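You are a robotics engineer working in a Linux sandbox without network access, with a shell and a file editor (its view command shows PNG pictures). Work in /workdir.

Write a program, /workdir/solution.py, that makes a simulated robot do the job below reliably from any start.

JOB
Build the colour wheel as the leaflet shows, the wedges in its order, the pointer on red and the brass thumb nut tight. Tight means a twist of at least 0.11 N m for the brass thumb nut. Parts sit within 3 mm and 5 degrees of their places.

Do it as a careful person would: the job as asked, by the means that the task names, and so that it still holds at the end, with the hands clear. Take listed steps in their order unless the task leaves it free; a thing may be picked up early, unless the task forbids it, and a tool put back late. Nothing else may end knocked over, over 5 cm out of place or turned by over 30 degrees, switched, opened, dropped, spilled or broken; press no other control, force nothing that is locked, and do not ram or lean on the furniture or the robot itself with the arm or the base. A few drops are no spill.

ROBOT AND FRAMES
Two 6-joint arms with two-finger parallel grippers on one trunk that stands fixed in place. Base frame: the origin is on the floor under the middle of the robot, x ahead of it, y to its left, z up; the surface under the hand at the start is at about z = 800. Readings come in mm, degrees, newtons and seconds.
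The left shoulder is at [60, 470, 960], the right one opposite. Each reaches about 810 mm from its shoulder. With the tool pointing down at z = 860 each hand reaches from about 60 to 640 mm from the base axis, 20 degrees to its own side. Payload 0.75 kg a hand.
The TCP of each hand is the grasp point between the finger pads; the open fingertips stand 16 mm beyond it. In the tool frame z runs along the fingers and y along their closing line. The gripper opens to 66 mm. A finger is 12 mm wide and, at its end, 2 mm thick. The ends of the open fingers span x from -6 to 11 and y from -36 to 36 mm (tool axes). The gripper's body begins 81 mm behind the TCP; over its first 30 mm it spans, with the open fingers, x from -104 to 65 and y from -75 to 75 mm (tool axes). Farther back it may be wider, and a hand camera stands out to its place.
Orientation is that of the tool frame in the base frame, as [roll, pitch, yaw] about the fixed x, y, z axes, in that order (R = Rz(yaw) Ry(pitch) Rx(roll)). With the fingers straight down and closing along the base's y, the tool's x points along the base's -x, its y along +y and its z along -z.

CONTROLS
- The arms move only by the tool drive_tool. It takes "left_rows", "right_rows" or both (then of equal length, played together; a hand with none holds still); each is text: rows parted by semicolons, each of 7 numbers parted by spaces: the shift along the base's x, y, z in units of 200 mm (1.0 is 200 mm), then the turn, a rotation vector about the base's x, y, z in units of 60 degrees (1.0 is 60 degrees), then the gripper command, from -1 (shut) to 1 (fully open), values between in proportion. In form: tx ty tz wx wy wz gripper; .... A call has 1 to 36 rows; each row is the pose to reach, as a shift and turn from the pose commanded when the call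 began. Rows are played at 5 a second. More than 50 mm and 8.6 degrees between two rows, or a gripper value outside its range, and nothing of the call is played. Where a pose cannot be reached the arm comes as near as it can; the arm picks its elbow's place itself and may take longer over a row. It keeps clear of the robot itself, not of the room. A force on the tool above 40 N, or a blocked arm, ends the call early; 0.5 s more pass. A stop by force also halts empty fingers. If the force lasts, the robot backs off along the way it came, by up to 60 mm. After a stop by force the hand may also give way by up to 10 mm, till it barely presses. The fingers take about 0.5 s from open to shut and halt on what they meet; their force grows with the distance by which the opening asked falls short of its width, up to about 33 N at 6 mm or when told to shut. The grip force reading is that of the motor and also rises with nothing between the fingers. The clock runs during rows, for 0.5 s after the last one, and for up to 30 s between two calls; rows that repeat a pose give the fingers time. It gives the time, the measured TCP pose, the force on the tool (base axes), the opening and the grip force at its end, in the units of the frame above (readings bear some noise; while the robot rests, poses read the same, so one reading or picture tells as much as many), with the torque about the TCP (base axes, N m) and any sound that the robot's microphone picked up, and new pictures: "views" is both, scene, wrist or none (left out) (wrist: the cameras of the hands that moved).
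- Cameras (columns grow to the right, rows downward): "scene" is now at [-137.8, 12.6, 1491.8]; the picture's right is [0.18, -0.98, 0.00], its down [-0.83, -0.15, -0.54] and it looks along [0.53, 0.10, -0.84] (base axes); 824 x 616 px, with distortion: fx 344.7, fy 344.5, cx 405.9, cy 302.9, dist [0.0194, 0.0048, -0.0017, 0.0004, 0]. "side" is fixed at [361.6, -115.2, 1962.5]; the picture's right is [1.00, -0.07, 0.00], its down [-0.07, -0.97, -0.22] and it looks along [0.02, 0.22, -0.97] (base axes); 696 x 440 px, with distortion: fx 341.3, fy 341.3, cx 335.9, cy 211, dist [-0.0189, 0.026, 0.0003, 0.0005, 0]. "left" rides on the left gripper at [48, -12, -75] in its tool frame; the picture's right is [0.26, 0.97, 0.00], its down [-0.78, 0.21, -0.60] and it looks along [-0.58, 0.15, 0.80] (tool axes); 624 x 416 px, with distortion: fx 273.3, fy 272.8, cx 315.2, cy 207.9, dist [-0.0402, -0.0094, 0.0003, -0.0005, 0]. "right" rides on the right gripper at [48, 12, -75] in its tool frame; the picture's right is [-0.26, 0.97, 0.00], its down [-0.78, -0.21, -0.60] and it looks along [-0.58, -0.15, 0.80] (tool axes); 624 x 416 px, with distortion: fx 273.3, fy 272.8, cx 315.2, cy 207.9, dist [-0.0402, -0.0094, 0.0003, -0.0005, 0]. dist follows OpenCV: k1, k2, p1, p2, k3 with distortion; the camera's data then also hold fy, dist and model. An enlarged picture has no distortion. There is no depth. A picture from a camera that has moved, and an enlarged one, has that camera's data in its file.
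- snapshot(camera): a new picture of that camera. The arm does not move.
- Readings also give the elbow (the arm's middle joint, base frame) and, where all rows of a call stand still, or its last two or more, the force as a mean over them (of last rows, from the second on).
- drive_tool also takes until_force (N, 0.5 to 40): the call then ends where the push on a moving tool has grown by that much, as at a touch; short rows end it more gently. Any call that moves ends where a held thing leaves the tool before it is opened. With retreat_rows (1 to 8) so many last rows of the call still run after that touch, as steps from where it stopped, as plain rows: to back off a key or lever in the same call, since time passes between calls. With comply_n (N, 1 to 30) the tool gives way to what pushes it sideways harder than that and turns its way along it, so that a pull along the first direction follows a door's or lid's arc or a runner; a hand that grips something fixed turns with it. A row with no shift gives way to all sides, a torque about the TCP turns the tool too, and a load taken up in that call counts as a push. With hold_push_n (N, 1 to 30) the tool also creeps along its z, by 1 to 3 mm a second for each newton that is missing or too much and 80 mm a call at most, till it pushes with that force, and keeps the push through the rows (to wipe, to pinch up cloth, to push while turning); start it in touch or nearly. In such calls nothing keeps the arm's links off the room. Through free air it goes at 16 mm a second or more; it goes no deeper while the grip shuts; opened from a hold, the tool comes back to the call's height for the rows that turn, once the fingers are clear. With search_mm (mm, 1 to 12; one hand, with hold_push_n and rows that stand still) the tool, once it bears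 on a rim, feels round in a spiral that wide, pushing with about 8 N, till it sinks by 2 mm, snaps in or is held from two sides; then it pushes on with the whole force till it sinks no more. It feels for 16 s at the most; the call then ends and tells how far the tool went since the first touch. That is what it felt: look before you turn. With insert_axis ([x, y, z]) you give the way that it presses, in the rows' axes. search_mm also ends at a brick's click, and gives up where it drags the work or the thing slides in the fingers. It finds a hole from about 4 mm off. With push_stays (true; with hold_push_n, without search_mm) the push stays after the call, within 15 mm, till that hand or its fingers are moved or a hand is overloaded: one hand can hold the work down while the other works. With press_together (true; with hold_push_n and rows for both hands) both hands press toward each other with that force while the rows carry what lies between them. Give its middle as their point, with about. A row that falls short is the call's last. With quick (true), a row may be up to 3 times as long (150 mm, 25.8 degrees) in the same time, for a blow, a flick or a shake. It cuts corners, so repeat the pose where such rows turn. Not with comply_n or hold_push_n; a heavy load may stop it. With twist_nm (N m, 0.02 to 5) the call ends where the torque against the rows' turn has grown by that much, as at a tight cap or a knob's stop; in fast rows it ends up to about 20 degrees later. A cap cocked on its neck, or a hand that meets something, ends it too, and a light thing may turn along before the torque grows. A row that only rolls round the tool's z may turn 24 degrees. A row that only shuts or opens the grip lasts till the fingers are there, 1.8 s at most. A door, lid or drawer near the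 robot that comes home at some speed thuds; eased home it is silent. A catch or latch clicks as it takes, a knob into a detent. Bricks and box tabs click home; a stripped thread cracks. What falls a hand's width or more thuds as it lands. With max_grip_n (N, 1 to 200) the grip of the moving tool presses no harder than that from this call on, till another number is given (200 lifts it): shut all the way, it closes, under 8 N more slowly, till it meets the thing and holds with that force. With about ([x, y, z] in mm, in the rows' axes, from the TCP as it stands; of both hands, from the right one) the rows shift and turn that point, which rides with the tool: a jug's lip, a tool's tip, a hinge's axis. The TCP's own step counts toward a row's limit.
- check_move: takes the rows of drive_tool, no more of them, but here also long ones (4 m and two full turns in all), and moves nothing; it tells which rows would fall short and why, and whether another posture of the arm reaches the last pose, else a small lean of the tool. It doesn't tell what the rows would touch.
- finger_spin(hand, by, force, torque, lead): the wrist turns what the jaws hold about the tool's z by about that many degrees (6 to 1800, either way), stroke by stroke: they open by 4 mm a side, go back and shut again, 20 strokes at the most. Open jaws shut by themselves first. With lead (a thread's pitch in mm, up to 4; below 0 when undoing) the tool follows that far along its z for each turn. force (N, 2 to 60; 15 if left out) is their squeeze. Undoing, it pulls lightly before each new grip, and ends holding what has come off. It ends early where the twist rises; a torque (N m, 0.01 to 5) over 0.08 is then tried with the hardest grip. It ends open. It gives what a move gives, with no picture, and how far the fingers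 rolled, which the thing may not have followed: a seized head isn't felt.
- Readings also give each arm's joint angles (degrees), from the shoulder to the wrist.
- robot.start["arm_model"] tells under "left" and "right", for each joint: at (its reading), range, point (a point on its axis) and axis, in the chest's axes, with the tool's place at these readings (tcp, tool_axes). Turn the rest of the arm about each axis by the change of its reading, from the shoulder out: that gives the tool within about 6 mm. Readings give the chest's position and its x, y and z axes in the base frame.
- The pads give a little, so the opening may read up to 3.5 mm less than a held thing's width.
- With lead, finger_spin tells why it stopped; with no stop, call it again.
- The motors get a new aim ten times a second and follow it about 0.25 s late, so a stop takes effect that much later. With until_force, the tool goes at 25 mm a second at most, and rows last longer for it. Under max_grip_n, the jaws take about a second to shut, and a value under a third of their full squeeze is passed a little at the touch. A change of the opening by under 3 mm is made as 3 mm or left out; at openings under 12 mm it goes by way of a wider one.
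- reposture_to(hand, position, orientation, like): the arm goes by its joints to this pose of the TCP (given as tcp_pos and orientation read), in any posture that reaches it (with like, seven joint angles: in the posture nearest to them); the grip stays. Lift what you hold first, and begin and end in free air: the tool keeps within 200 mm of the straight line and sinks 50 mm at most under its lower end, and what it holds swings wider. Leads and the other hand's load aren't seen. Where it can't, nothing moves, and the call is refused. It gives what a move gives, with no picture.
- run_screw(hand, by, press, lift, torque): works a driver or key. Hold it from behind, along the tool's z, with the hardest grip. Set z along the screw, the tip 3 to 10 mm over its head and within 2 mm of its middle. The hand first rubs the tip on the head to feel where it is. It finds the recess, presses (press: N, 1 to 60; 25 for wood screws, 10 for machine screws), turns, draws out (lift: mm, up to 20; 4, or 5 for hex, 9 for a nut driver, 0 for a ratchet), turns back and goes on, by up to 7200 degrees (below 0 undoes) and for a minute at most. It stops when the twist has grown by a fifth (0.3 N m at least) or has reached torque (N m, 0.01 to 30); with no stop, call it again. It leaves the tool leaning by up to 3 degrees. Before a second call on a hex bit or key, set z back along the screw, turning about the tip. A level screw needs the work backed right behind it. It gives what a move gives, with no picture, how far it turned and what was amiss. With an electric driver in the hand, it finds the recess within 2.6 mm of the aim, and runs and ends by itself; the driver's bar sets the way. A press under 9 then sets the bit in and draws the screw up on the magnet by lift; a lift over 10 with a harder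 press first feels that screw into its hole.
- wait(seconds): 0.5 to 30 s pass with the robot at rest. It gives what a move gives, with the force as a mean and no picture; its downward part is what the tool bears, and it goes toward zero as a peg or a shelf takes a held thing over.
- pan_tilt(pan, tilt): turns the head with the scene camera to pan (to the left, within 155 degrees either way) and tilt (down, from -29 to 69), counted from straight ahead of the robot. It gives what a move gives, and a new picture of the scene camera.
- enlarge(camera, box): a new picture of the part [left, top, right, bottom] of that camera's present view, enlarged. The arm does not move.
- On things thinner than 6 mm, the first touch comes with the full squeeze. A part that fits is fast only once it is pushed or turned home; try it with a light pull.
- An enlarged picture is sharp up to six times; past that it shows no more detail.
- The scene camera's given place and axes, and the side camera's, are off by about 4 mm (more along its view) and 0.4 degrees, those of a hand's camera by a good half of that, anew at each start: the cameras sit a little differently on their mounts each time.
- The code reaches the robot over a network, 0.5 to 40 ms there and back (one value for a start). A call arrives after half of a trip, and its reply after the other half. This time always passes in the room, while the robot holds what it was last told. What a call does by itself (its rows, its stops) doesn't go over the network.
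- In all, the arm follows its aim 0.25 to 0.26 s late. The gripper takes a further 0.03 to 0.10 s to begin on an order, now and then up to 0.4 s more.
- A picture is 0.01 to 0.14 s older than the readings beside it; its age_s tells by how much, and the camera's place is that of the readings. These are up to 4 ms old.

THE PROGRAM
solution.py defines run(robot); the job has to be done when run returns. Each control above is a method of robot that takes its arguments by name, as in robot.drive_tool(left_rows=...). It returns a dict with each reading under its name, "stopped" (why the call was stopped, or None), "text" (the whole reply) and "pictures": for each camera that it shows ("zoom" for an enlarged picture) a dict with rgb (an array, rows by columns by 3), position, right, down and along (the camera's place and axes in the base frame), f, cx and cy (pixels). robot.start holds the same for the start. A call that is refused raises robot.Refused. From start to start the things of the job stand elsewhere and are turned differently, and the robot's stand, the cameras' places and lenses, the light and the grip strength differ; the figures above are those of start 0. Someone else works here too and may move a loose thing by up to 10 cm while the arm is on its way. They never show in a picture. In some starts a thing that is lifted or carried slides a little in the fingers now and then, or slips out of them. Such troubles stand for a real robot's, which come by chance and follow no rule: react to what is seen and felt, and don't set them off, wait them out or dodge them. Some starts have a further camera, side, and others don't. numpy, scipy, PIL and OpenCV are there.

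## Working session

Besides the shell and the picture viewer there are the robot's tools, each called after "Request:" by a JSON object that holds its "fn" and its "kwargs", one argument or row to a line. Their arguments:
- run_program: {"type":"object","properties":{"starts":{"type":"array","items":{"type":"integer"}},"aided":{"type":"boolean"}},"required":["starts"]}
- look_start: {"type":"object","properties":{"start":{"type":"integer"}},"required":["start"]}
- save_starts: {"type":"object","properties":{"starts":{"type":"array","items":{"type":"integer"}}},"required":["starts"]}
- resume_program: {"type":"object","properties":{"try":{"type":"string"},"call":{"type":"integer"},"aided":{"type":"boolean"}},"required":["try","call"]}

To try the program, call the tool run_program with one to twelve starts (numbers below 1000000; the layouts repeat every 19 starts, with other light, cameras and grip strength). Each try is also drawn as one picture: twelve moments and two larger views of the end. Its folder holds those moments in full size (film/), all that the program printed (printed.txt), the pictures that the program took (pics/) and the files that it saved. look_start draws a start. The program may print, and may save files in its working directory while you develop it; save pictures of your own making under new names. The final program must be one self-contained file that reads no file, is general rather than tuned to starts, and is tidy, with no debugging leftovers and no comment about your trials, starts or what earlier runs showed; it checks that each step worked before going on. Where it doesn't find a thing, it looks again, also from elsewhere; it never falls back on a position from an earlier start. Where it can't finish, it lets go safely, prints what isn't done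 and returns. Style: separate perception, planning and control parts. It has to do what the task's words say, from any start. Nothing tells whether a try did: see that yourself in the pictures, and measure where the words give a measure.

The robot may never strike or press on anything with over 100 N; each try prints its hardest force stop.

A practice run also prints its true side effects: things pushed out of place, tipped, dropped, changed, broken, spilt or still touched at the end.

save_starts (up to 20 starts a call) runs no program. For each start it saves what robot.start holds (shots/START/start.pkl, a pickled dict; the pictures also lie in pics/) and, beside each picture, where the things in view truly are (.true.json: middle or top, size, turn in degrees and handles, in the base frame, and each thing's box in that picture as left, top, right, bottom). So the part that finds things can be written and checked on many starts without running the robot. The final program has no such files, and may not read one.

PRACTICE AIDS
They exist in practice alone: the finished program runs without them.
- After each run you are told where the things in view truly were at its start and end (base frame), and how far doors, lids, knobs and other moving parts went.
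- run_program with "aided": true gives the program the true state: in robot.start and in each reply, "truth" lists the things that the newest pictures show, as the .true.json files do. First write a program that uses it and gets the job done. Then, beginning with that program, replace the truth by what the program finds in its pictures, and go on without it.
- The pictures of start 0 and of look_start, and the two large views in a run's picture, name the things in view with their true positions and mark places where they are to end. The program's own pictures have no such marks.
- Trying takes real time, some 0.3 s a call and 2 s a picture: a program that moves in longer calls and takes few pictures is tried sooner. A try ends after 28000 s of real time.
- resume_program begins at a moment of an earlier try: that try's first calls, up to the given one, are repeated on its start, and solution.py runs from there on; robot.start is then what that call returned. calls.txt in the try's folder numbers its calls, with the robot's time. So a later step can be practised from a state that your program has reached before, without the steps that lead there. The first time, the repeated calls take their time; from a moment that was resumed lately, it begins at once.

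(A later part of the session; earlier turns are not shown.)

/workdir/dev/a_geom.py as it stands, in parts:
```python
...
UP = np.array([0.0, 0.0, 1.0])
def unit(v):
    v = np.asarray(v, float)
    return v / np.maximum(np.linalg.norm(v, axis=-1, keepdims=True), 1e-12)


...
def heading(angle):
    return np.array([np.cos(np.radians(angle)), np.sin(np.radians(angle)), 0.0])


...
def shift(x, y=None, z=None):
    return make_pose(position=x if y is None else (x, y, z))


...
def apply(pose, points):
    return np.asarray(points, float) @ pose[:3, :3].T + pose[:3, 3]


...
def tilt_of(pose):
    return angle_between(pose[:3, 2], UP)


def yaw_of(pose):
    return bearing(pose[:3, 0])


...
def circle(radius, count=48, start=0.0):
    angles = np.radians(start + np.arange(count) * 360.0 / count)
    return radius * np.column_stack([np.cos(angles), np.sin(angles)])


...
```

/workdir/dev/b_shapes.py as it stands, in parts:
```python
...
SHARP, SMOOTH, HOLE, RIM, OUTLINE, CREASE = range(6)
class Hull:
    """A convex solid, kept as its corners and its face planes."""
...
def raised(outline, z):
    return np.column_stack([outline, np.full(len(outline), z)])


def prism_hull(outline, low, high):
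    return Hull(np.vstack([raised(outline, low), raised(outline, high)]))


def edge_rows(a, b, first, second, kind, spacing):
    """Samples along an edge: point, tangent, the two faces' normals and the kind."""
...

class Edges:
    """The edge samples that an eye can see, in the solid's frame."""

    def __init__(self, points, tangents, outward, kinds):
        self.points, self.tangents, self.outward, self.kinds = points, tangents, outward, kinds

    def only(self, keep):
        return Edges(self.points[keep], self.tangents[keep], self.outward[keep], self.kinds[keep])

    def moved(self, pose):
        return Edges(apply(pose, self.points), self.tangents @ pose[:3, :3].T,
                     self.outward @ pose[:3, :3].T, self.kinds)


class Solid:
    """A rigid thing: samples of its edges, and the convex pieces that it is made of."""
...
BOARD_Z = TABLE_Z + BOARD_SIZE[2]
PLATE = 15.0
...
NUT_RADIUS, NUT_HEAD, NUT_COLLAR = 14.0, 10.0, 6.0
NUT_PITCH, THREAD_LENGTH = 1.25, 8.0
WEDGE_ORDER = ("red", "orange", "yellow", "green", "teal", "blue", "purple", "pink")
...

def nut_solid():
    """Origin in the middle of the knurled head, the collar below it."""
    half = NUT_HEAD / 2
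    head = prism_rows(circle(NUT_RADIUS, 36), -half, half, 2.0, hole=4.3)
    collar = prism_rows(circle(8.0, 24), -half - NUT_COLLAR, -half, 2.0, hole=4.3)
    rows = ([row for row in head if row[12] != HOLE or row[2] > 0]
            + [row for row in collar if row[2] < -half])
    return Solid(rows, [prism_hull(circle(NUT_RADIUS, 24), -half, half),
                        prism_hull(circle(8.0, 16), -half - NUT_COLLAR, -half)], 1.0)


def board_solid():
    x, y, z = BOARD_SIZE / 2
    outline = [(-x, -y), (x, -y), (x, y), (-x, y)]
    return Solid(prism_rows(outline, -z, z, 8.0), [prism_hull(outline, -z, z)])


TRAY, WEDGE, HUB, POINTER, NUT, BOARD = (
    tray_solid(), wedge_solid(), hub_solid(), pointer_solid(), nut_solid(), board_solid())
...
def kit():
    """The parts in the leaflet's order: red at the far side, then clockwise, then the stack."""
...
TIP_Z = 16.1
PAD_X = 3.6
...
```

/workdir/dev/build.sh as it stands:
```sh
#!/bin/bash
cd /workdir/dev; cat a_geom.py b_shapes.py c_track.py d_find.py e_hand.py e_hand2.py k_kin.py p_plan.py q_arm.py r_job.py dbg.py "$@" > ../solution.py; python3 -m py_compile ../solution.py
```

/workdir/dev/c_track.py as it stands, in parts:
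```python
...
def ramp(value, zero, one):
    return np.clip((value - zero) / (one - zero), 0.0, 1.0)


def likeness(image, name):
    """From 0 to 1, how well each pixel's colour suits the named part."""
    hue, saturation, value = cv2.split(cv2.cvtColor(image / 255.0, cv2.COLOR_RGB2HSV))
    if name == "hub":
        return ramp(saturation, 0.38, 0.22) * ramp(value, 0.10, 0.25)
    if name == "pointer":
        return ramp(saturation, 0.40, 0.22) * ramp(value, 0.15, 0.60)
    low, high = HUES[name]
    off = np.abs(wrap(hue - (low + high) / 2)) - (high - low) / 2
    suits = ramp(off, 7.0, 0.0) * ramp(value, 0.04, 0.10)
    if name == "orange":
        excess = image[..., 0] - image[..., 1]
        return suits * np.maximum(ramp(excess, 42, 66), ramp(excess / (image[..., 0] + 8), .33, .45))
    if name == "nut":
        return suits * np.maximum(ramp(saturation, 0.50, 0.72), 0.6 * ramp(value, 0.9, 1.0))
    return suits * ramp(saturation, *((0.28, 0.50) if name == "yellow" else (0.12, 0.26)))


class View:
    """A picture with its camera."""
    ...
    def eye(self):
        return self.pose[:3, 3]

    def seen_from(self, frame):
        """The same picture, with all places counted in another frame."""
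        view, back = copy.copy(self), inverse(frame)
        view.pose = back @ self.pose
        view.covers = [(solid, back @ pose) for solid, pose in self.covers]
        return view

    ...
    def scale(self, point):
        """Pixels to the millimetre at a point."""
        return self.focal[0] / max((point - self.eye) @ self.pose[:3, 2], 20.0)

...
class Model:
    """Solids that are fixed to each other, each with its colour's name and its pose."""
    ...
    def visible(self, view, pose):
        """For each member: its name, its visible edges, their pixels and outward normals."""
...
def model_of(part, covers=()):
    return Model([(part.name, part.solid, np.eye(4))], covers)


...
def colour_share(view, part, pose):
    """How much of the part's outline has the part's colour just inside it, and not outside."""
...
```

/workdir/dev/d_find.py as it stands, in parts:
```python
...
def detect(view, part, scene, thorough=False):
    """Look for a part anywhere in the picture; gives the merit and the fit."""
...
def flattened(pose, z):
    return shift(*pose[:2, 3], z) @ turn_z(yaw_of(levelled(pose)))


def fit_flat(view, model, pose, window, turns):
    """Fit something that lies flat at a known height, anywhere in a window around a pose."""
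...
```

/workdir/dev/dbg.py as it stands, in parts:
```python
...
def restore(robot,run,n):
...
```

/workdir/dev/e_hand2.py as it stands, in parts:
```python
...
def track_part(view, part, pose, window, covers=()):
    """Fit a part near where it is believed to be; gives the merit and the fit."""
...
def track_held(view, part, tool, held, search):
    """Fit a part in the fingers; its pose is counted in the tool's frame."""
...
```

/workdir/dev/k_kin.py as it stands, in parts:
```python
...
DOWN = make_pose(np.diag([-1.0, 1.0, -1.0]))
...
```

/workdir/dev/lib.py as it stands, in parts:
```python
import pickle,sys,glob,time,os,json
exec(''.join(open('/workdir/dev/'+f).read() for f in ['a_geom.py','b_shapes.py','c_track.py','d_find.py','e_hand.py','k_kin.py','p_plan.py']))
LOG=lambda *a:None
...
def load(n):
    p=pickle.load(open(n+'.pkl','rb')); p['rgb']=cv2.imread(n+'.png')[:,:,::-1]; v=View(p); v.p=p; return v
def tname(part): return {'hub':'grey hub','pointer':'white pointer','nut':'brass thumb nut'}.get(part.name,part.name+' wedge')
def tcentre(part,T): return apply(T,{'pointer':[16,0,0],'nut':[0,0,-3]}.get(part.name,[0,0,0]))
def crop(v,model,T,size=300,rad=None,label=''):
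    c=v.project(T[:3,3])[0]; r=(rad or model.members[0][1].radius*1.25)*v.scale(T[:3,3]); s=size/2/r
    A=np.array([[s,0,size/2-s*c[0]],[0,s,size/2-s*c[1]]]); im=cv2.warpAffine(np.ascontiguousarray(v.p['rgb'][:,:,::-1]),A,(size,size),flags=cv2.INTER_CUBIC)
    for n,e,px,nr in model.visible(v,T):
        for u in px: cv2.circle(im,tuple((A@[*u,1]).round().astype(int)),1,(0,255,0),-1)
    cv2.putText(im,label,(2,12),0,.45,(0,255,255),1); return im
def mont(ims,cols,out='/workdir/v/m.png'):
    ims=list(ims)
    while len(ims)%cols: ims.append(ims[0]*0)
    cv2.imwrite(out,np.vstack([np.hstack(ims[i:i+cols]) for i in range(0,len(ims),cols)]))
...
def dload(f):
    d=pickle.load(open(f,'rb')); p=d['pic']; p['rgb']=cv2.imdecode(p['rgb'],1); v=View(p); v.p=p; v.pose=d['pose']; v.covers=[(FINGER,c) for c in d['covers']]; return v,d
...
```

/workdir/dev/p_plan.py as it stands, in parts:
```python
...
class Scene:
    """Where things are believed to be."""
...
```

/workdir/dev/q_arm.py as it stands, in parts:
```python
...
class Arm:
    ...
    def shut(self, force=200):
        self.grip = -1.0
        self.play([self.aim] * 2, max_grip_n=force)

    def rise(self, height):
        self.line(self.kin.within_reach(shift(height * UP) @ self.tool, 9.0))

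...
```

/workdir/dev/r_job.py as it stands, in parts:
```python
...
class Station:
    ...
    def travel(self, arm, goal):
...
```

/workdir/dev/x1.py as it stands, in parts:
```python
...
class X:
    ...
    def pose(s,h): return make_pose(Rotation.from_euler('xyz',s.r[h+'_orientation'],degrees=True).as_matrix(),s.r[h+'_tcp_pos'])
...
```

View /workdir/v/m.png

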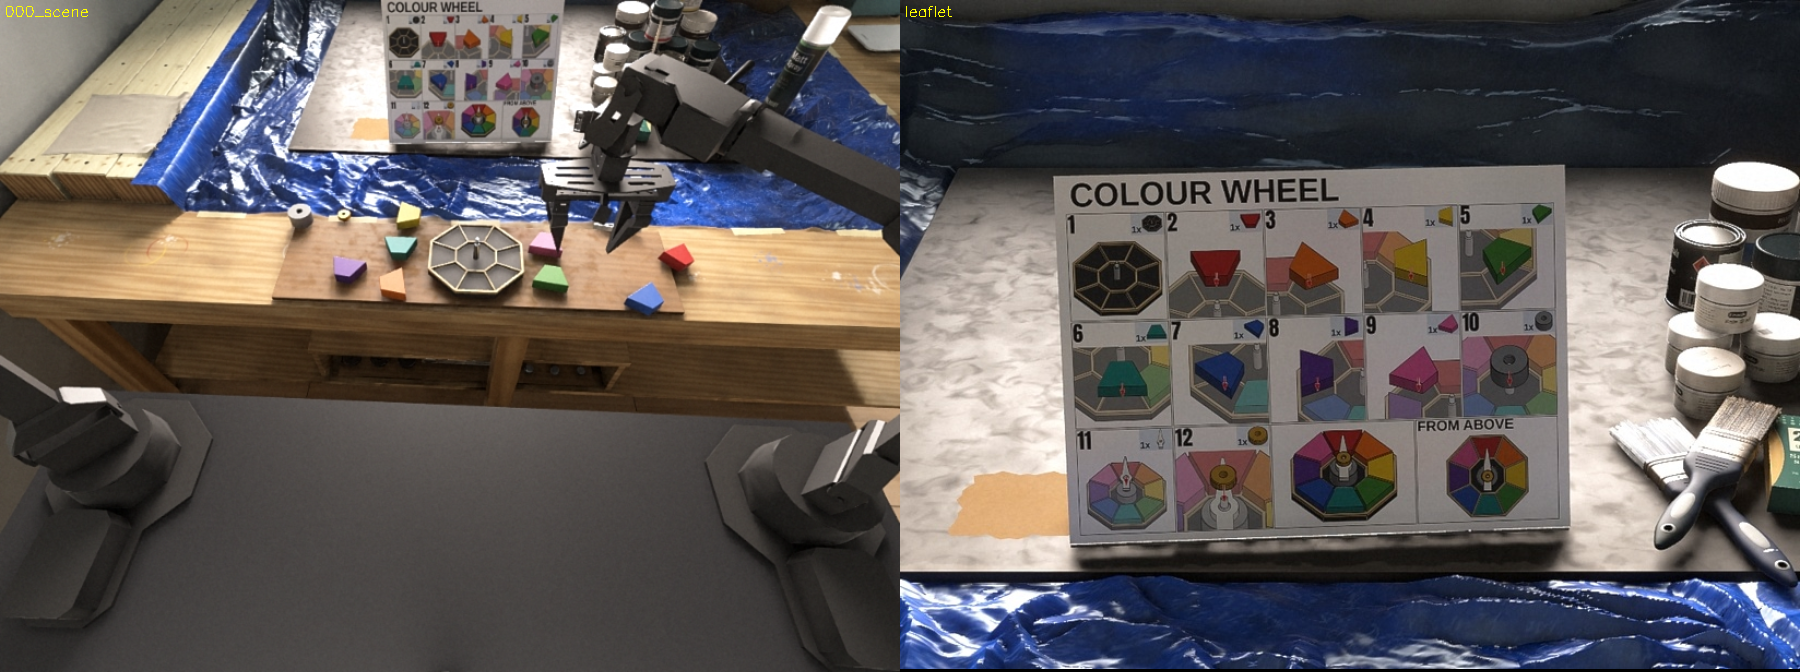

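```bash
cd /workdir/dev; cat > t16.py <<'E'
from lib import *
nut=kit()[-1]; ims=[]
for f in sorted(glob.glob('/workdir/runs/01[1-9]_*/d*_nut.pkl')):
    v,d=dload(f); t=f.split('/')[-2][:3]+'_'+f.split('/')[-2][9:]+' '+f.split('/')[-1][1:-8]
    if '_held_' in f:
        m,fit=track_held(v,nut,d['tool'],d['prior'],True); T=d['tool']@fit.pose; cs=colour_share(v.seen_from(d['tool']),nut,fit.pose)
    elif 'seat' in f or 'sight' in f: continue
    else: m,fit=track_part(v,nut,d['prior'],22 if v.scale(d['prior'][:3,3])<7.5 else 6); T=fit.pose; cs=colour_share(v,nut,T)
    ims.append((m,crop(v,model_of(nut),T,200,label='%s %.2f/%.2f c%.2f'%(t[4:],m,fit.support,cs))))
ims.sort(key=lambda x:x[0]); print(len(ims),[round(m,2) for m,_ in ims]); mont([i for _,i in ims[:36]],9)
E
sed -i "s/cv2.putText(im,label,(2,12),0,.45/cv2.putText(im,label,(2,12),0,.38/" lib.py; time python3 t16.py
```

```text
86 [np.float64(0.01), np.float64(0.27), np.float64(0.39), np.float64(0.41), np.float64(0.41), np.float64(0.43), np.float64(0.45), np.float64(0.47), np.float64(0.48), np.float64(0.49), np.float64(0.49), np.float64(0.54), np.float64(0.54), np.float64(0.55), np.float64(0.57), np.float64(0.58), np.float64(0.58), np.float64(0.59), np.float64(0.6), np.float64(0.6), np.float64(0.6), np.float64(0.61), np.float64(0.61), np.float64(0.61), np.float64(0.62), np.float64(0.62), np.float64(0.62), np.float64(0.62), np.float64(0.63), np.float64(0.63), np.float64(0.64), np.float64(0.64), np.float64(0.64), np.float64(0.65), np.float64(0.66), np.float64(0.66), np.float64(0.66), np.float64(0.66), np.float64(0.66), np.float64(0.67), np.float64(0.67), np.float64(0.69), np.float64(0.69), np.float64(0.69), np.float64(0.7), np.float64(0.71), np.float64(0.71), np.float64(0.71), np.float64(0.71), np.float64(0.71),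 np.float64(0.72), np.float64(0.72), np.float64(0.73), np.float64(0.73), np.float64(0.73), np.float64(0.74), np.float64(0.74), np.float64(0.74), np.float64(0.74), np.float64(0.75), np.float64(0.76), np.float64(0.76), np.float64(0.77), np.float64(0.77), np.float64(0.77), np.float64(0.77), np.float64(0.77), np.float64(0.77), np.float64(0.77), np.float64(0.77), np.float64(0.78), np.float64(0.78), np.float64(0.78), np.float64(0.78), np.float64(0.79), np.float64(0.79), np.float64(0.79), np.float64(0.8), np.float64(0.8), np.float64(0.81), np.float64(0.81), np.float64(0.82), np.float64(0.83), np.float64(0.84), np.float64(0.92), np.float64(0.96)]
real	0m21.823s
user	0m21.727s
sys	0m0.259s
```

View /workdir/v/m.png

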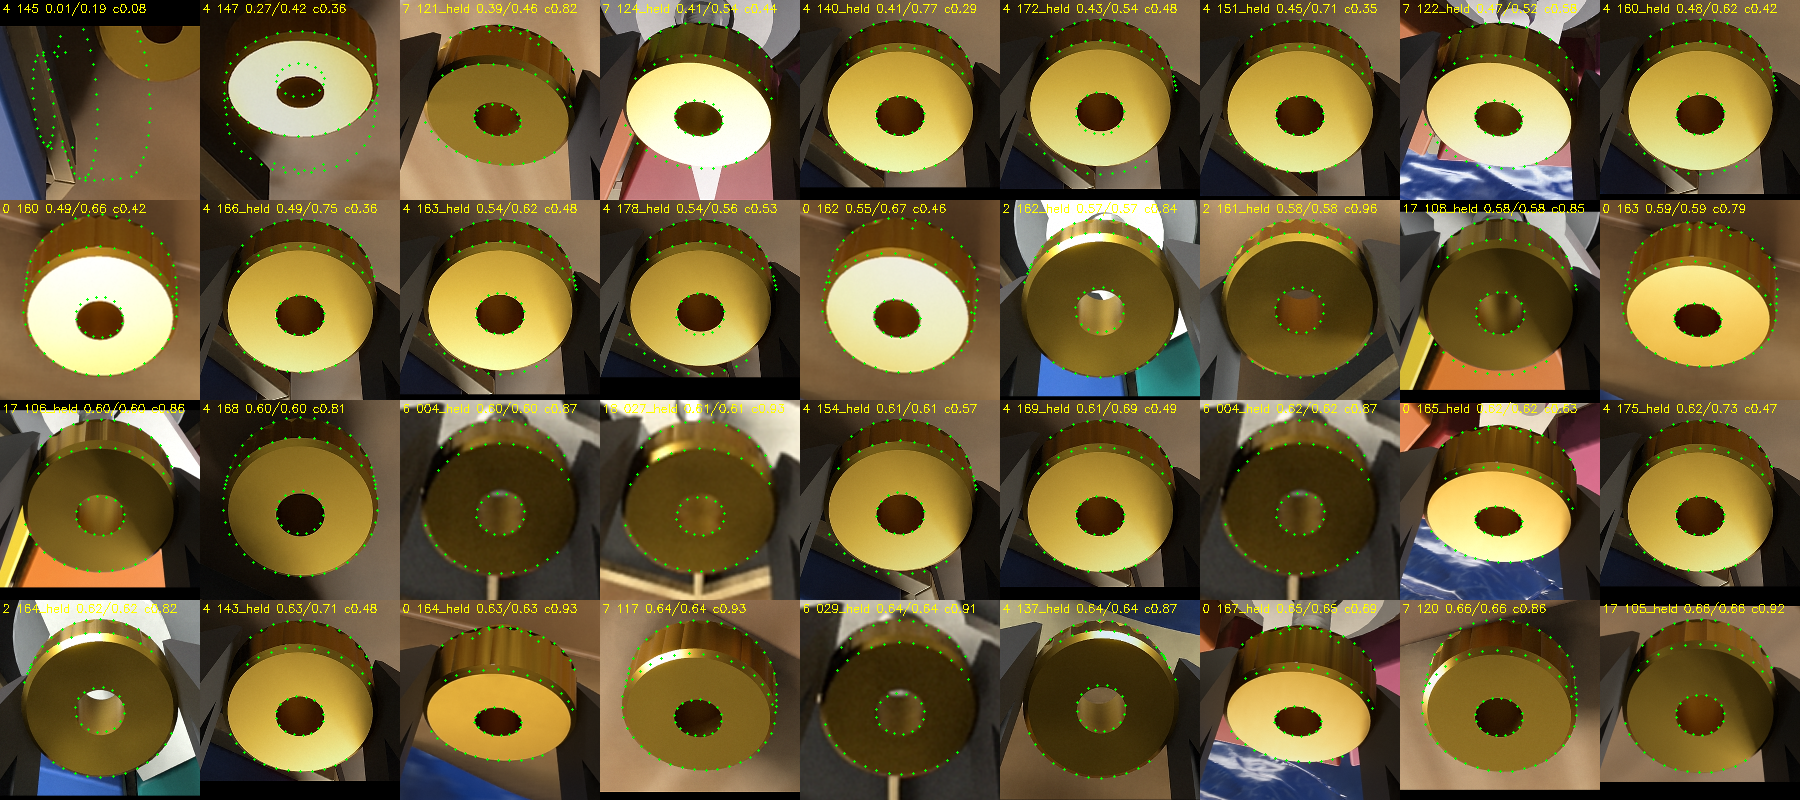

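```bash
cd /workdir/dev; mkdir -p old/v15; cp [a-r]_*.py dbg.py old/v15/; python3 - <<'E'
import re
s=open('b_shapes.py').read()
a=s.index('def nut_solid'); b=s.index('def board_solid')
s=s[:a]+'''def nut_solid():
    """Origin in the middle of the knurled, chamfered head, the collar below it."""
    top, bottom = NUT_HEAD / 2, -NUT_HEAD / 2 - NUT_COLLAR
    head = [(NUT_RADIUS - 1, top), (NUT_RADIUS, top - 1), (NUT_RADIUS, 1 - top), (NUT_RADIUS - 1, -top)]
    profile = [(4.3, 0), (4.3, top), *head, (8, -top), (8, bottom), (4.3, bottom), (4.3, 0)]
    rows = lathe_rows(profile, [HOLE, SHARP, SMOOTH, SMOOTH, SHARP, None, SHARP, HOLE])
    return Solid(rows, [Hull(np.vstack([raised(circle(radius, 16), z) for radius, z in head])),
                        prism_hull(circle(8.0, 16), bottom, -top)])


'''+s[b:]
s=s.replace("NUT_PITCH, THREAD_LENGTH = 1.25, 8.0","THREAD_LENGTH = 8.0")
open('b_shapes.py','w').write(s)
s=open('a_geom.py').read()
a=s.index('class Edges')
s=s[:a]+'''def lathe_rows(profile, kinds):
    """Edge samples of a profile (radius, z) turned about z, with a kind for each inner corner."""
    rows = []
    for before, corner, after, kind in zip(profile, profile[1:], profile[2:], kinds):
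        count = 16 if kind == HOLE else 36
        line = np.array([(radius, 0, z) for radius, z in (before, corner, after)], float)
        first, second = np.cross(unit(np.diff(line, axis=0)), [0, 1, 0])
        if kind == HOLE and not first[2]:
            first, second = second, first
        for spin in (turn_z(angle) for angle in np.arange(count) * 360.0 / count):
            if kind is not None:
                rows.append(np.r_[apply(spin, [line[1], [0, 1, 0], first, second]).ravel(), kind])
            if corner[0] == after[0] and kind != HOLE:
                sides = [apply(spin, heading(side * 180 / count)) for side in (-1, 1)]
                rows += edge_rows(*apply(spin, line[1:]), *sides, SMOOTH, 2.0)
    return rows


'''+s[a:]
open('a_geom.py','w').write(s)
s=open('c_track.py').read()
s=s.replace('''        return suits * np.maximum(ramp(saturation, 0.50, 0.72), 0.6 * ramp(value, 0.9, 1.0))
''','''        glare = ramp(value, 0.82, 0.92) * np.maximum(ramp(off, 22.0, 15.0), ramp(saturation, 0.15, 0.08))
        return np.maximum(suits * ramp(saturation, 0.50, 0.72), 0.6 * glare)
''')
open('c_track.py','w').write(s)
E
python3 - <<'E'
import sys; sys.path.insert(0,'/workdir/dev')
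from lib import *
for k in range(0,len(NUT.points),1):
    if abs(NUT.points[k,1])<1e-6 and NUT.points[k,0]>0: print(NUT.points[k],NUT.tangents[k],NUT.first[k],NUT.second[k],NUT.kinds[k])
E
time python3 t16.py | sed 's/np.float64//g;s/[()]//g'
```

```text
Traceback (most recent call last):
  File "<stdin>", line 18, in <module>
ValueError: substring not found
Traceback (most recent call last):
  File "<stdin>", line 2, in <module>
  File "/workdir/dev/lib.py", line 2, in <module>
    exec(''.join(open('/workdir/dev/'+f).read() for f in ['a_geom.py','b_shapes.py','c_track.py','d_find.py','e_hand.py','k_kin.py','p_plan.py']))
    ~~~~^^^^^^^^^^^^^^^^^^^^^^^^^^^^^^^^^^^^^^^^^^^^^^^^^^^^^^^^^^^^^^^^^^^^^^^^^^^^^^^^^^^^^^^^^^^^^^^^^^^^^^^^^^^^^^^^^^^^^^^^^^^^^^^^^^^^^^^^^^
  File "<string>", line 317, in <module>
  File "<string>", line 305, in nut_solid
NameError: name 'lathe_rows' is not defined
Traceback (most recent call last):
  File "/workdir/dev/t16.py", line 1, in <module>
    from lib import *
  File "/workdir/dev/lib.py", line 2, in <module>
    exec(''.join(open('/workdir/dev/'+f).read() for f in ['a_geom.py','b_shapes.py','c_track.py','d_find.py','e_hand.py','k_kin.py','p_plan.py']))
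    ~~~~^^^^^^^^^^^^^^^^^^^^^^^^^^^^^^^^^^^^^^^^^^^^^^^^^^^^^^^^^^^^^^^^^^^^^^^^^^^^^^^^^^^^^^^^^^^^^^^^^^^^^^^^^^^^^^^^^^^^^^^^^^^^^^^^^^^^^^^^^^
  File "<string>", line 317, in <module>
  File "<string>", line 305, in nut_solid
NameError: name 'lathe_rows' is not defined

real	0m0.298s
user	0m0.459s
sys	0m0.044s
```

View /workdir/v/m.png

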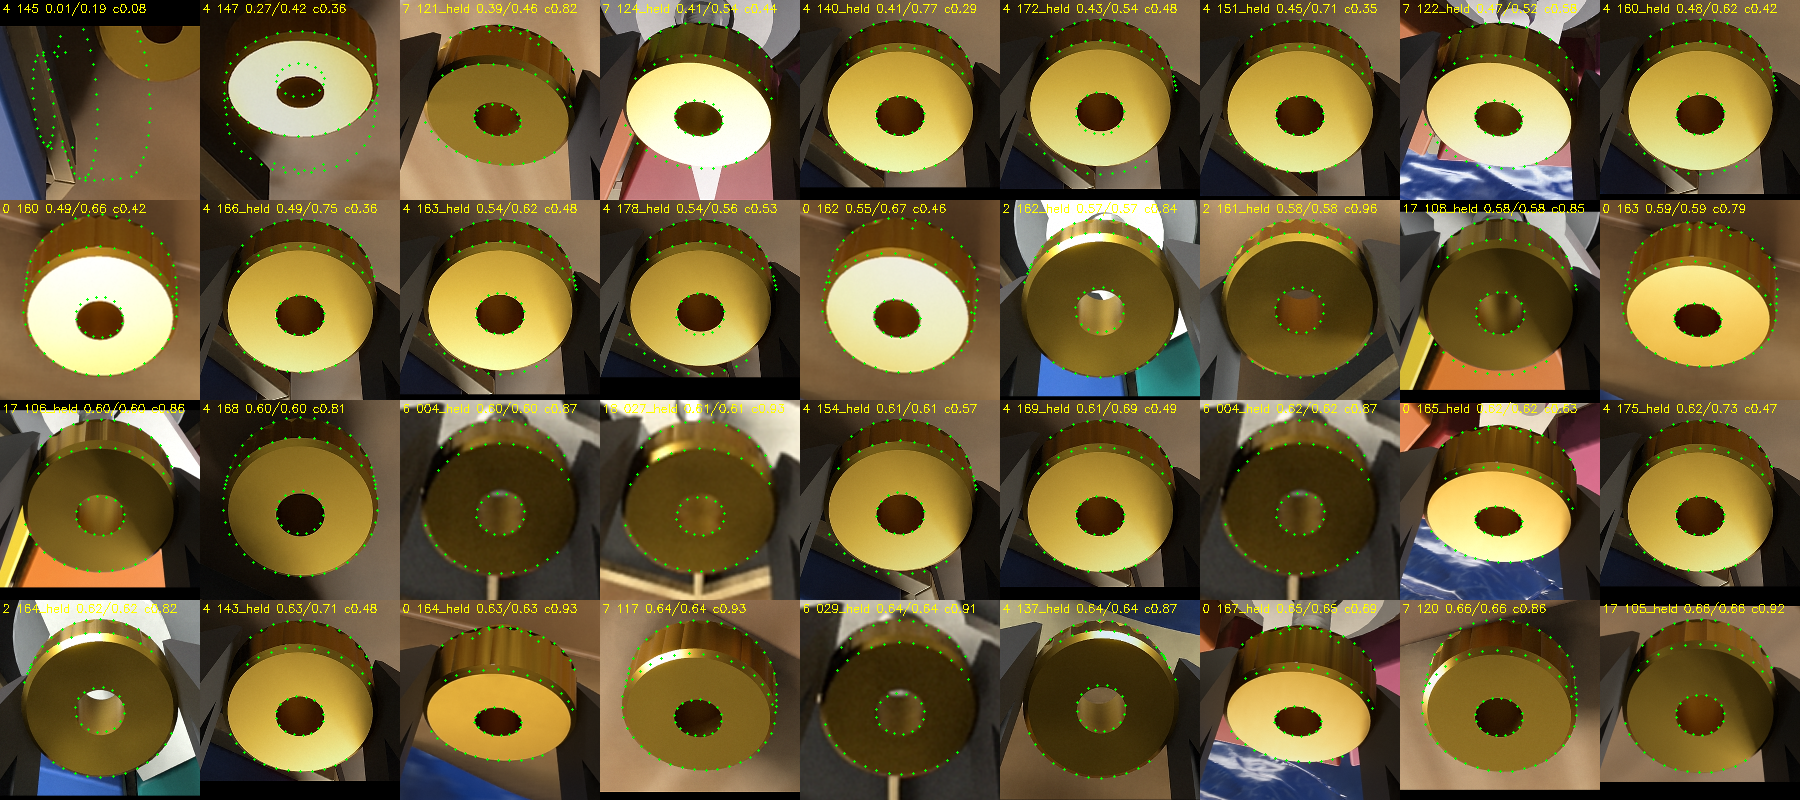

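```bash
cd /workdir/dev; python3 - <<'E'
s=open('b_shapes.py').read()
a=s.index('class Edges')
s=s[:a]+'''def lathe_rows(profile, kinds):
    """Edge samples of a profile (radius, z) turned about z, with a kind for each inner corner."""
    rows = []
    for before, corner, after, kind in zip(profile, profile[1:], profile[2:], kinds):
        count = 16 if kind == HOLE else 36
        line = np.array([(radius, 0, z) for radius, z in (before, corner, after)], float)
        first, second = np.cross(unit(np.diff(line, axis=0)), [0, 1, 0])
        if kind == HOLE and not first[2]:
            first, second = second, first
        for spin in (turn_z(angle) for angle in np.arange(count) * 360.0 / count):
            if kind is not None:
                rows.append(np.r_[apply(spin, [line[1], [0, 1, 0], first, second]).ravel(), kind])
            if corner[0] == after[0] and kind != HOLE:
                sides = [apply(spin, heading(side * 180 / count)) for side in (-1, 1)]
                rows += edge_rows(*apply(spin, line[1:]), *sides, SMOOTH, 2.0)
    return rows


'''+s[a:]
open('b_shapes.py','w').write(s)
s=open('c_track.py').read()
s=s.replace('''        return suits * np.maximum(ramp(saturation, 0.50, 0.72), 0.6 * ramp(value, 0.9, 1.0))
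''','''        glare = ramp(value, 0.82, 0.92) * np.maximum(ramp(off, 22.0, 15.0), ramp(saturation, 0.15, 0.08))
        return np.maximum(suits * ramp(saturation, 0.50, 0.72), 0.6 * glare)
''')
open('c_track.py','w').write(s)
E
python3 - <<'E'
import sys; sys.path.insert(0,'/workdir/dev')
from lib import *
for k in range(0,len(NUT.points),1):
    if abs(NUT.points[k,1])<1e-6 and NUT.points[k,0]>0: print(NUT.points[k],NUT.tangents[k],NUT.first[k],NUT.second[k],NUT.kinds[k])
E
time python3 t16.py | sed 's/np.float64//g;s/[()]//g'
```

```text
[4.3 0.  5. ] [0. 1. 0.] [0. 0. 1.] [-1.  0.  0.] 2
[13.  0.  5.] [0. 1. 0.] [0. 0. 1.] [0.71 0.   0.71] 0
[14.  0.  4.] [0. 1. 0.] [0.71 0.   0.71] [1. 0. 0.] 1
[14.  0.  3.] [ 0.  0. -1.] [ 1.   -0.09  0.  ] [1.   0.09 0.  ] 1
[14.  0.  1.] [ 0.  0. -1.] [ 1.   -0.09  0.  ] [1.   0.09 0.  ] 1
[14.  0. -1.] [ 0.  0. -1.] [ 1.   -0.09  0.  ] [1.   0.09 0.  ] 1
[14.  0. -3.] [ 0.  0. -1.] [ 1.   -0.09  0.  ] [1.   0.09 0.  ] 1
[14.  0. -4.] [0. 1. 0.] [1. 0. 0.] [ 0.71  0.   -0.71] 1
[13.  0. -5.] [0. 1. 0.] [ 0.71  0.   -0.71] [ 0.  0. -1.] 0
[ 8.  0. -6.] [ 0.  0. -1.] [ 1.   -0.09  0.  ] [1.   0.09 0.  ] 1
[ 8.  0. -8.] [ 0.  0. -1.] [ 1.   -0.09  0.  ] [1.   0.09 0.  ] 1
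[  8.   0. -10.] [ 0.  0. -1.] [ 1.   -0.09  0.  ] [1.   0.09 0.  ] 1
[  8.   0. -11.] [0. 1. 0.] [1. 0. 0.] [ 0.  0. -1.] 0
[  4.3   0.  -11. ] [0. 1. 0.] [ 0.  0. -1.] [-1.  0.  0.] 2
86 [0.01, 0.31, 0.65, 0.65, 0.67, 0.67, 0.67, 0.69, 0.7, 0.71, 0.72, 0.72, 0.75, 0.75, 0.76, 0.77, 0.77, 0.79, 0.79, 0.79, 0.79, 0.8, 0.8, 0.8, 0.81, 0.81, 0.81, 0.82, 0.82, 0.82, 0.83, 0.83, 0.83, 0.83, 0.83, 0.83, 0.83, 0.83, 0.84, 0.84, 0.84, 0.84, 0.85, 0.85, 0.85, 0.85, 0.85, 0.85, 0.85, 0.86, 0.86, 0.86, 0.86, 0.86, 0.86, 0.87, 0.87, 0.87, 0.87, 0.87, 0.87, 0.87, 0.87, 0.88, 0.88, 0.88, 0.89, 0.89, 0.89, 0.9, 0.9, 0.9, 0.9, 0.91, 0.91, 0.91, 0.92, 0.92, 0.92, 0.92, 0.94, 0.94, 0.95, 0.95, 0.96, 0.98]
real	0m24.794s
user	0m24.804s
sys	0m0.207s
```

View /workdir/v/m.png

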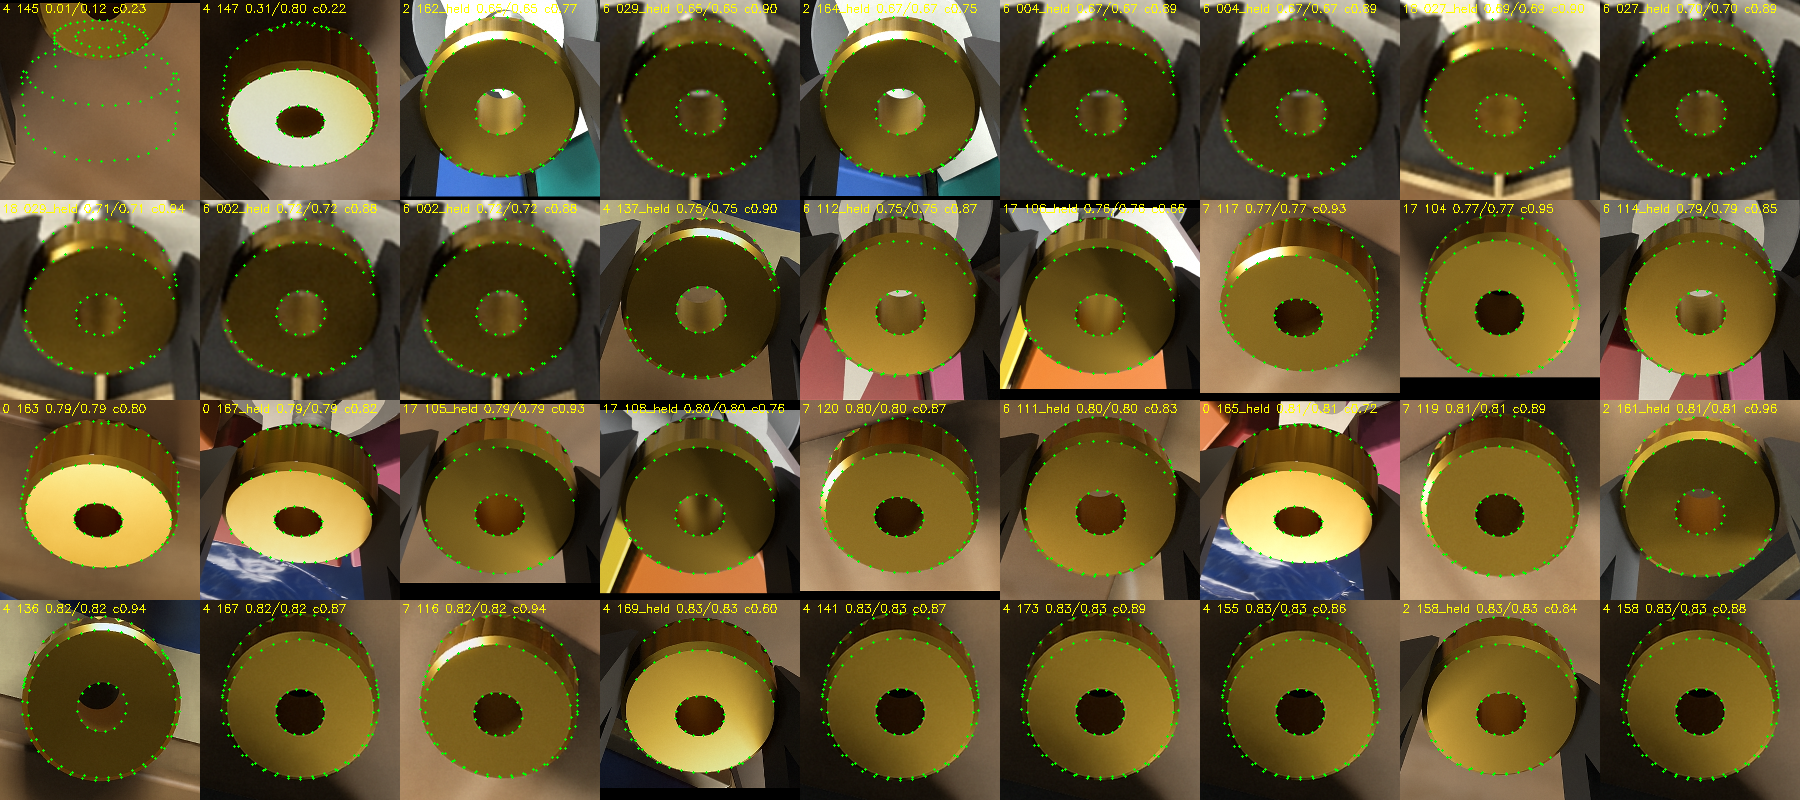

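```bash
cd /workdir/dev; sed -i 's/glare = ramp(value, 0.82, 0.92)/glare = ramp(value, 0.74, 0.86)/' c_track.py; ls ../runs/015_start4/pics | head -20; ls ../runs/015_start4/pics | wc -l; cat ../runs/015_start4/pics/$(ls ../runs/015_start4/pics | grep zoom | grep json | head -1); ls ../runs/005_start19 | head -30; cat t13.py; head -30 t9.py
```

```text
000_left.json
000_left.png
000_right.json
000_right.png
000_scene.json
000_scene.png
000_side.json
000_side.png
006_scene.json
006_scene.png
007_zoom.json
007_zoom.png
008_zoom.json
008_zoom.png
009_zoom.json
009_zoom.png
010_zoom.json
010_zoom.png
013_left.json
013_left.png
382
{"position": [-129.3, -0.1, 1501.1], "right": [-0.0017, -1.0, 0.0], "down": [-0.7668, 0.0013, -0.6419], "along": [0.6419, -0.0011, -0.7668], "f": 2442.9, "cx": 322.2, "cy": 487.3, "age_s": 0.045}b_left_0.pkl
b_left_0.png
b_left_1.pkl
b_left_1.png
b_left_2.pkl
b_left_2.png
b_left_3.pkl
b_left_3.png
b_right_0.pkl
b_right_0.png
b_right_1.pkl
b_right_1.png
b_right_2.pkl
b_right_2.png
b_right_3.pkl
b_right_3.png
calls.txt
film
film.png
fing_left.pkl
fing_left.png
fing_right.pkl
fing_right.png
h_left_brass_thumb_nut.pkl
h_left_brass_thumb_nut.png
h_left_grey_hub.pkl
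h_left_grey_hub.png
h_left_orange_wedge.pkl
h_left_orange_wedge.png
h_left_yellow_wedge.pkl
exec(open('/workdir/dev/lib.py').read())
class A:
    def __init__(s,n,st): s.name=n; s.kin=Kinematics(st['arm_model'][n],np.array(st['chest position']))
def scene_of(i):
    st=pickle.load(open(f'/workdir/shots/{i}/start.pkl','rb')); TR={}
    for f in glob.glob(f'/workdir/shots/{i}/pics/*.true.json'): TR.update({t['name']:t for t in json.load(open(f))['things']})
    sc=Scene(); b=TR['colour wheel base']; sc.tray=shift(*b['centre'][:2],824)@turn_z(b['yaw']+90); sc.board=shift(0,0,-19.5)@sc.tray
    for p in sc.parts:
        t=TR.get(tname(p))
        if t is None: print('missing',p.name); p.pose=shift(sc.tray[0,3],300*(1 if p.name in('nut','hub','orange','yellow','teal','purple') else -1),820); continue
        yaw=t['yaw']+(90 if p.name=='pointer' else 0); c=np.array(t['centre'],float); d=c-sc.tray[:3,3]
        out=heading(0) if d[0]>80 else heading(90*np.sign(d[1])); R=turn(t['tilt']*np.cross(UP,out))@turn_z(yaw)
        p.pose=shift(c)@R@shift(-np.array({'pointer':[16,0,0],'nut':[0,0,-3]}.get(p.name,[0,0,0])))
    return sc,[A(n,st) for n in ('left','right')]
if __name__=='__main__':
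  for i in map(int,sys.argv[1:]):
    sc,arms=scene_of(i); out=[]; t0=time.time()
    for p in sc.parts:
        txt=p.name[:3]+':'
        for k in range(4):
            s=Planner(sc,arms,p).from_rest()
            if s.arm is None: txt+='FAIL'; break
            txt+='%s%.0f'%(s.arm.name[0],lean_of(s.take))
            if s.spot is None: txt+='>%.0f(%.1f)'%(lean_of(p.seat@s.entry@s.grasp.tool),s.cost)+(' sw%.0f'%s.sweep if s.sweep else ''); break
            txt+='>%.0f*%s'%(lean_of(s.spot@s.grasp.tool),'t%.0f '%tilt_of(s.spot) if tilt_of(s.spot)>1 else '')
            p.pose=levelled(s.spot); p.pose[2,3]+=BOARD_Z-p.solid.lowest(p.pose)
        p.on_tray=p.seat; out.append(txt)
    print(i,sc.tray[:2,3],*out,'%.0fs'%(time.time()-t0),flush=True)
exec(open('/workdir/dev/lib.py').read())
for r in sorted(glob.glob('/workdir/runs/005*')):
  st=pickle.load(open('/workdir/shots/%d/start.pkl'%(int(r.split('start')[1])%19),'rb'))
  for h in ('left','right'):
    f=load(f'{r}/fing_{h}'); M=inverse(readpose(f.p['r'],h))@f.pose
    B=[load(x[:-4]) for x in sorted(glob.glob(f'{r}/b_{h}*.png'))]; H=[load(x[:-4]) for x in sorted(glob.glob(f'{r}/h_{h}*.png'))]
    out=[]
    for vs in ([f],[f,B[0],B[-1]],[f]+B+H,[B[0]],[B[0],B[-1]],H[:2]):
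        t0=time.time(); M0=inverse(readpose(vs[0].p['r'],h))@vs[0].pose; M2,s=find_mount(vs,M0,66); out.append(f'{(M2-M)[:3,3]} {s:.2f}')
    print(r[-2:],h[0],*out,'%.1f'%(time.time()-t0))
```

```bash
cd /workdir/dev; cat >> lib.py <<'E'
def pload(f):
    p=json.load(open(f[:-4]+'.json')); p['rgb']=cv2.imread(f)[:,:,::-1]; v=View(p); v.p=p; return v
def truth(s):
    TR={}
    for f in glob.glob(f'/workdir/shots/{s%19}/pics/*.true.json'): TR.update({t['name']:t for t in json.load(open(f))['things']})
    return TR
def overlay(v,model,T):
    im=np.ascontiguousarray(v.p['rgb'][:,:,::-1]).copy()
    for n,e,px,nr in model.visible(v,T):
        for u in px: cv2.circle(im,tuple(u.round().astype(int)),1,(0,255,0),-1)
    return im
E
cat > t17.py <<'E'
from lib import *
ims=[]
for run in sorted(glob.glob('/workdir/runs/'+sys.argv[1])):
    s=int(run.split('start')[1]); TR=truth(s); Z=sorted(glob.glob(run+'/pics/*_zoom.png'))
    if len(Z)<4 or not glob.glob(run+'/d001_wheel.pkl'): continue
    _,d=dload(run+'/d001_wheel.pkl'); sc=Scene(); sc.tray=flattened(d['fit'],BOARD_Z+PLATE); bias=sc.tray[:2,3]-TR['colour wheel base']['centre'][:2]
    sc.board=shift(*sc.tray[:2,3],BOARD_Z-4.5); v=pload(Z[1]); model=Model([(None,BOARD,np.eye(4))],[(TRAY,sc.tray)])
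    fit=fit_flat(v,model,sc.board,60,(-2,0,2)); ims.append(overlay(v,model,fit.pose)[150:470])
    out='%d board %s %.1f %.2f'%(s,fit.pose[:2,3]-bias-TR['colour wheel work board']['centre'][:2],yaw_of(fit.pose),fit.support)
    for p in sc.parts[-3:]:
        m,f=max((detect(pload(z),p,sc) for z in Z[2:4]),key=lambda r:r[0]); t=TR[tname(p)]
        out+=' | %s %.2f %s tilt %.0f/%d'%(p.name,m,f and (tcentre(p,f.pose)-[*bias,0]-t['centre']).round(),tilt_of(f.pose) if f else -1,t['tilt'])
    print(out)
mont(ims[:6],2)
E
python3 t17.py '015*'
```

```text
0 board [ 4.1  -3.01] 0.2 0.67 | hub 0.99 [-2. -0.  8.] tilt 1/0 | pointer 0.75 [ 8. -5. -6.] tilt 3/0 | nut 0.86 [4. 5. 0.] tilt 47/51
17 board [2.92 3.24] -0.0 0.70 | hub 0.98 [1. 2. 5.] tilt 12/13 | pointer 0.99 [-6.  4. 13.] tilt 1/0 | nut 0.91 [2. 3. 3.] tilt 1/0
2 board [-0.56 -0.33] 0.1 0.62 | hub 0.98 [-1. -0.  0.] tilt 1/0 | pointer 0.95 [-7.  5.  5.] tilt 9/9 | nut 0.91 [-1.  0.  0.] tilt 1/0
4 board [8.75 2.17] -0.3 0.43 | hub 0.98 [-1.  0.  1.] tilt 1/0 | pointer 0.95 [-6.  2.  5.] tilt 25/27 | nut 0.82 [1. 0. 0.] tilt 6/3
6 board [ 7.41 -9.36] 0.5 0.41 | hub 0.82 [10.  5.  0.] tilt 1/0 | pointer 0.82 [11. -6. -6.] tilt 3/0 | nut 0.87 [5. 4. 3.] tilt 1/0
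7 board [1.82 2.65] -0.6 0.52 | hub 0.97 [-2.  1.  4.] tilt 16/17 | pointer 0.91 [-3.  3.  8.] tilt 2/0 | nut 0.82 [-0.  2.  0.] tilt 1/0
```

View /workdir/v/m.png

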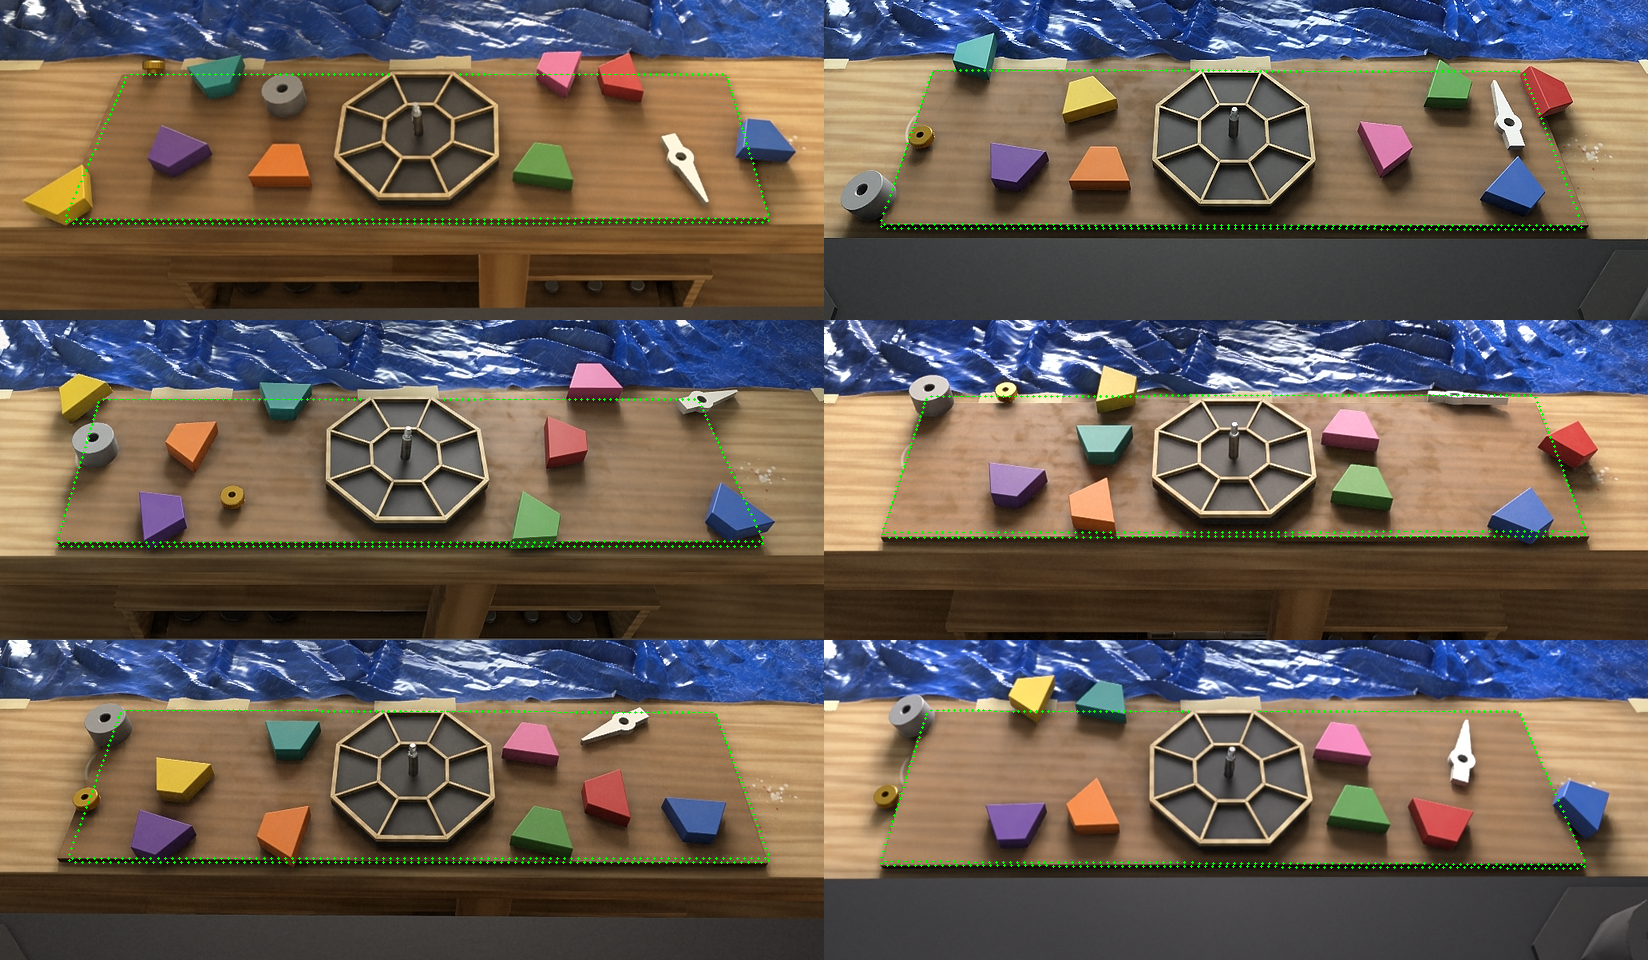

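```bash
cd /workdir/dev; grep CHECKPOINT ../runs/015_start7/log.txt | head -3; cat > x7.py <<'E'
def run(robot):
    job=restore(robot,'015_start7',18); arm=job.arms[1]; job.busy=arm
    bx,by=job.scene.tray[:2,3]
    for y in (-170,-260,-345):
        job.travel(arm,shift(bx+100,by+y,880)@DOWN); arm.shut(); out=[]
        for dx in (104,122,128,134,140,148,160,180,220):
            T=shift(bx+dx,by+y,802+TIP_Z)@turn_z(90)@DOWN@shift(-PAD_X,0,0)
            arm.line(shift(24*UP)@T,12); arm.line(T,2.5,free=False)
            tip=apply(arm.tool,[PAD_X,0,TIP_Z]); out.append('%.0f:%.1f(F%.0f)'%(tip[0]-bx,tip[2],arm.reply['right_ft_force'][2])); arm.rise(22)
        print(y,*out); arm.rise(40)
E
./build.sh x7.py
```

```text
CHECKPOINT 0 get_ready t 0.0 cpu 1
CHECKPOINT 18 <lambda> t 41.7 cpu 7
CHECKPOINT 27 place t 57.4 cpu 8
```

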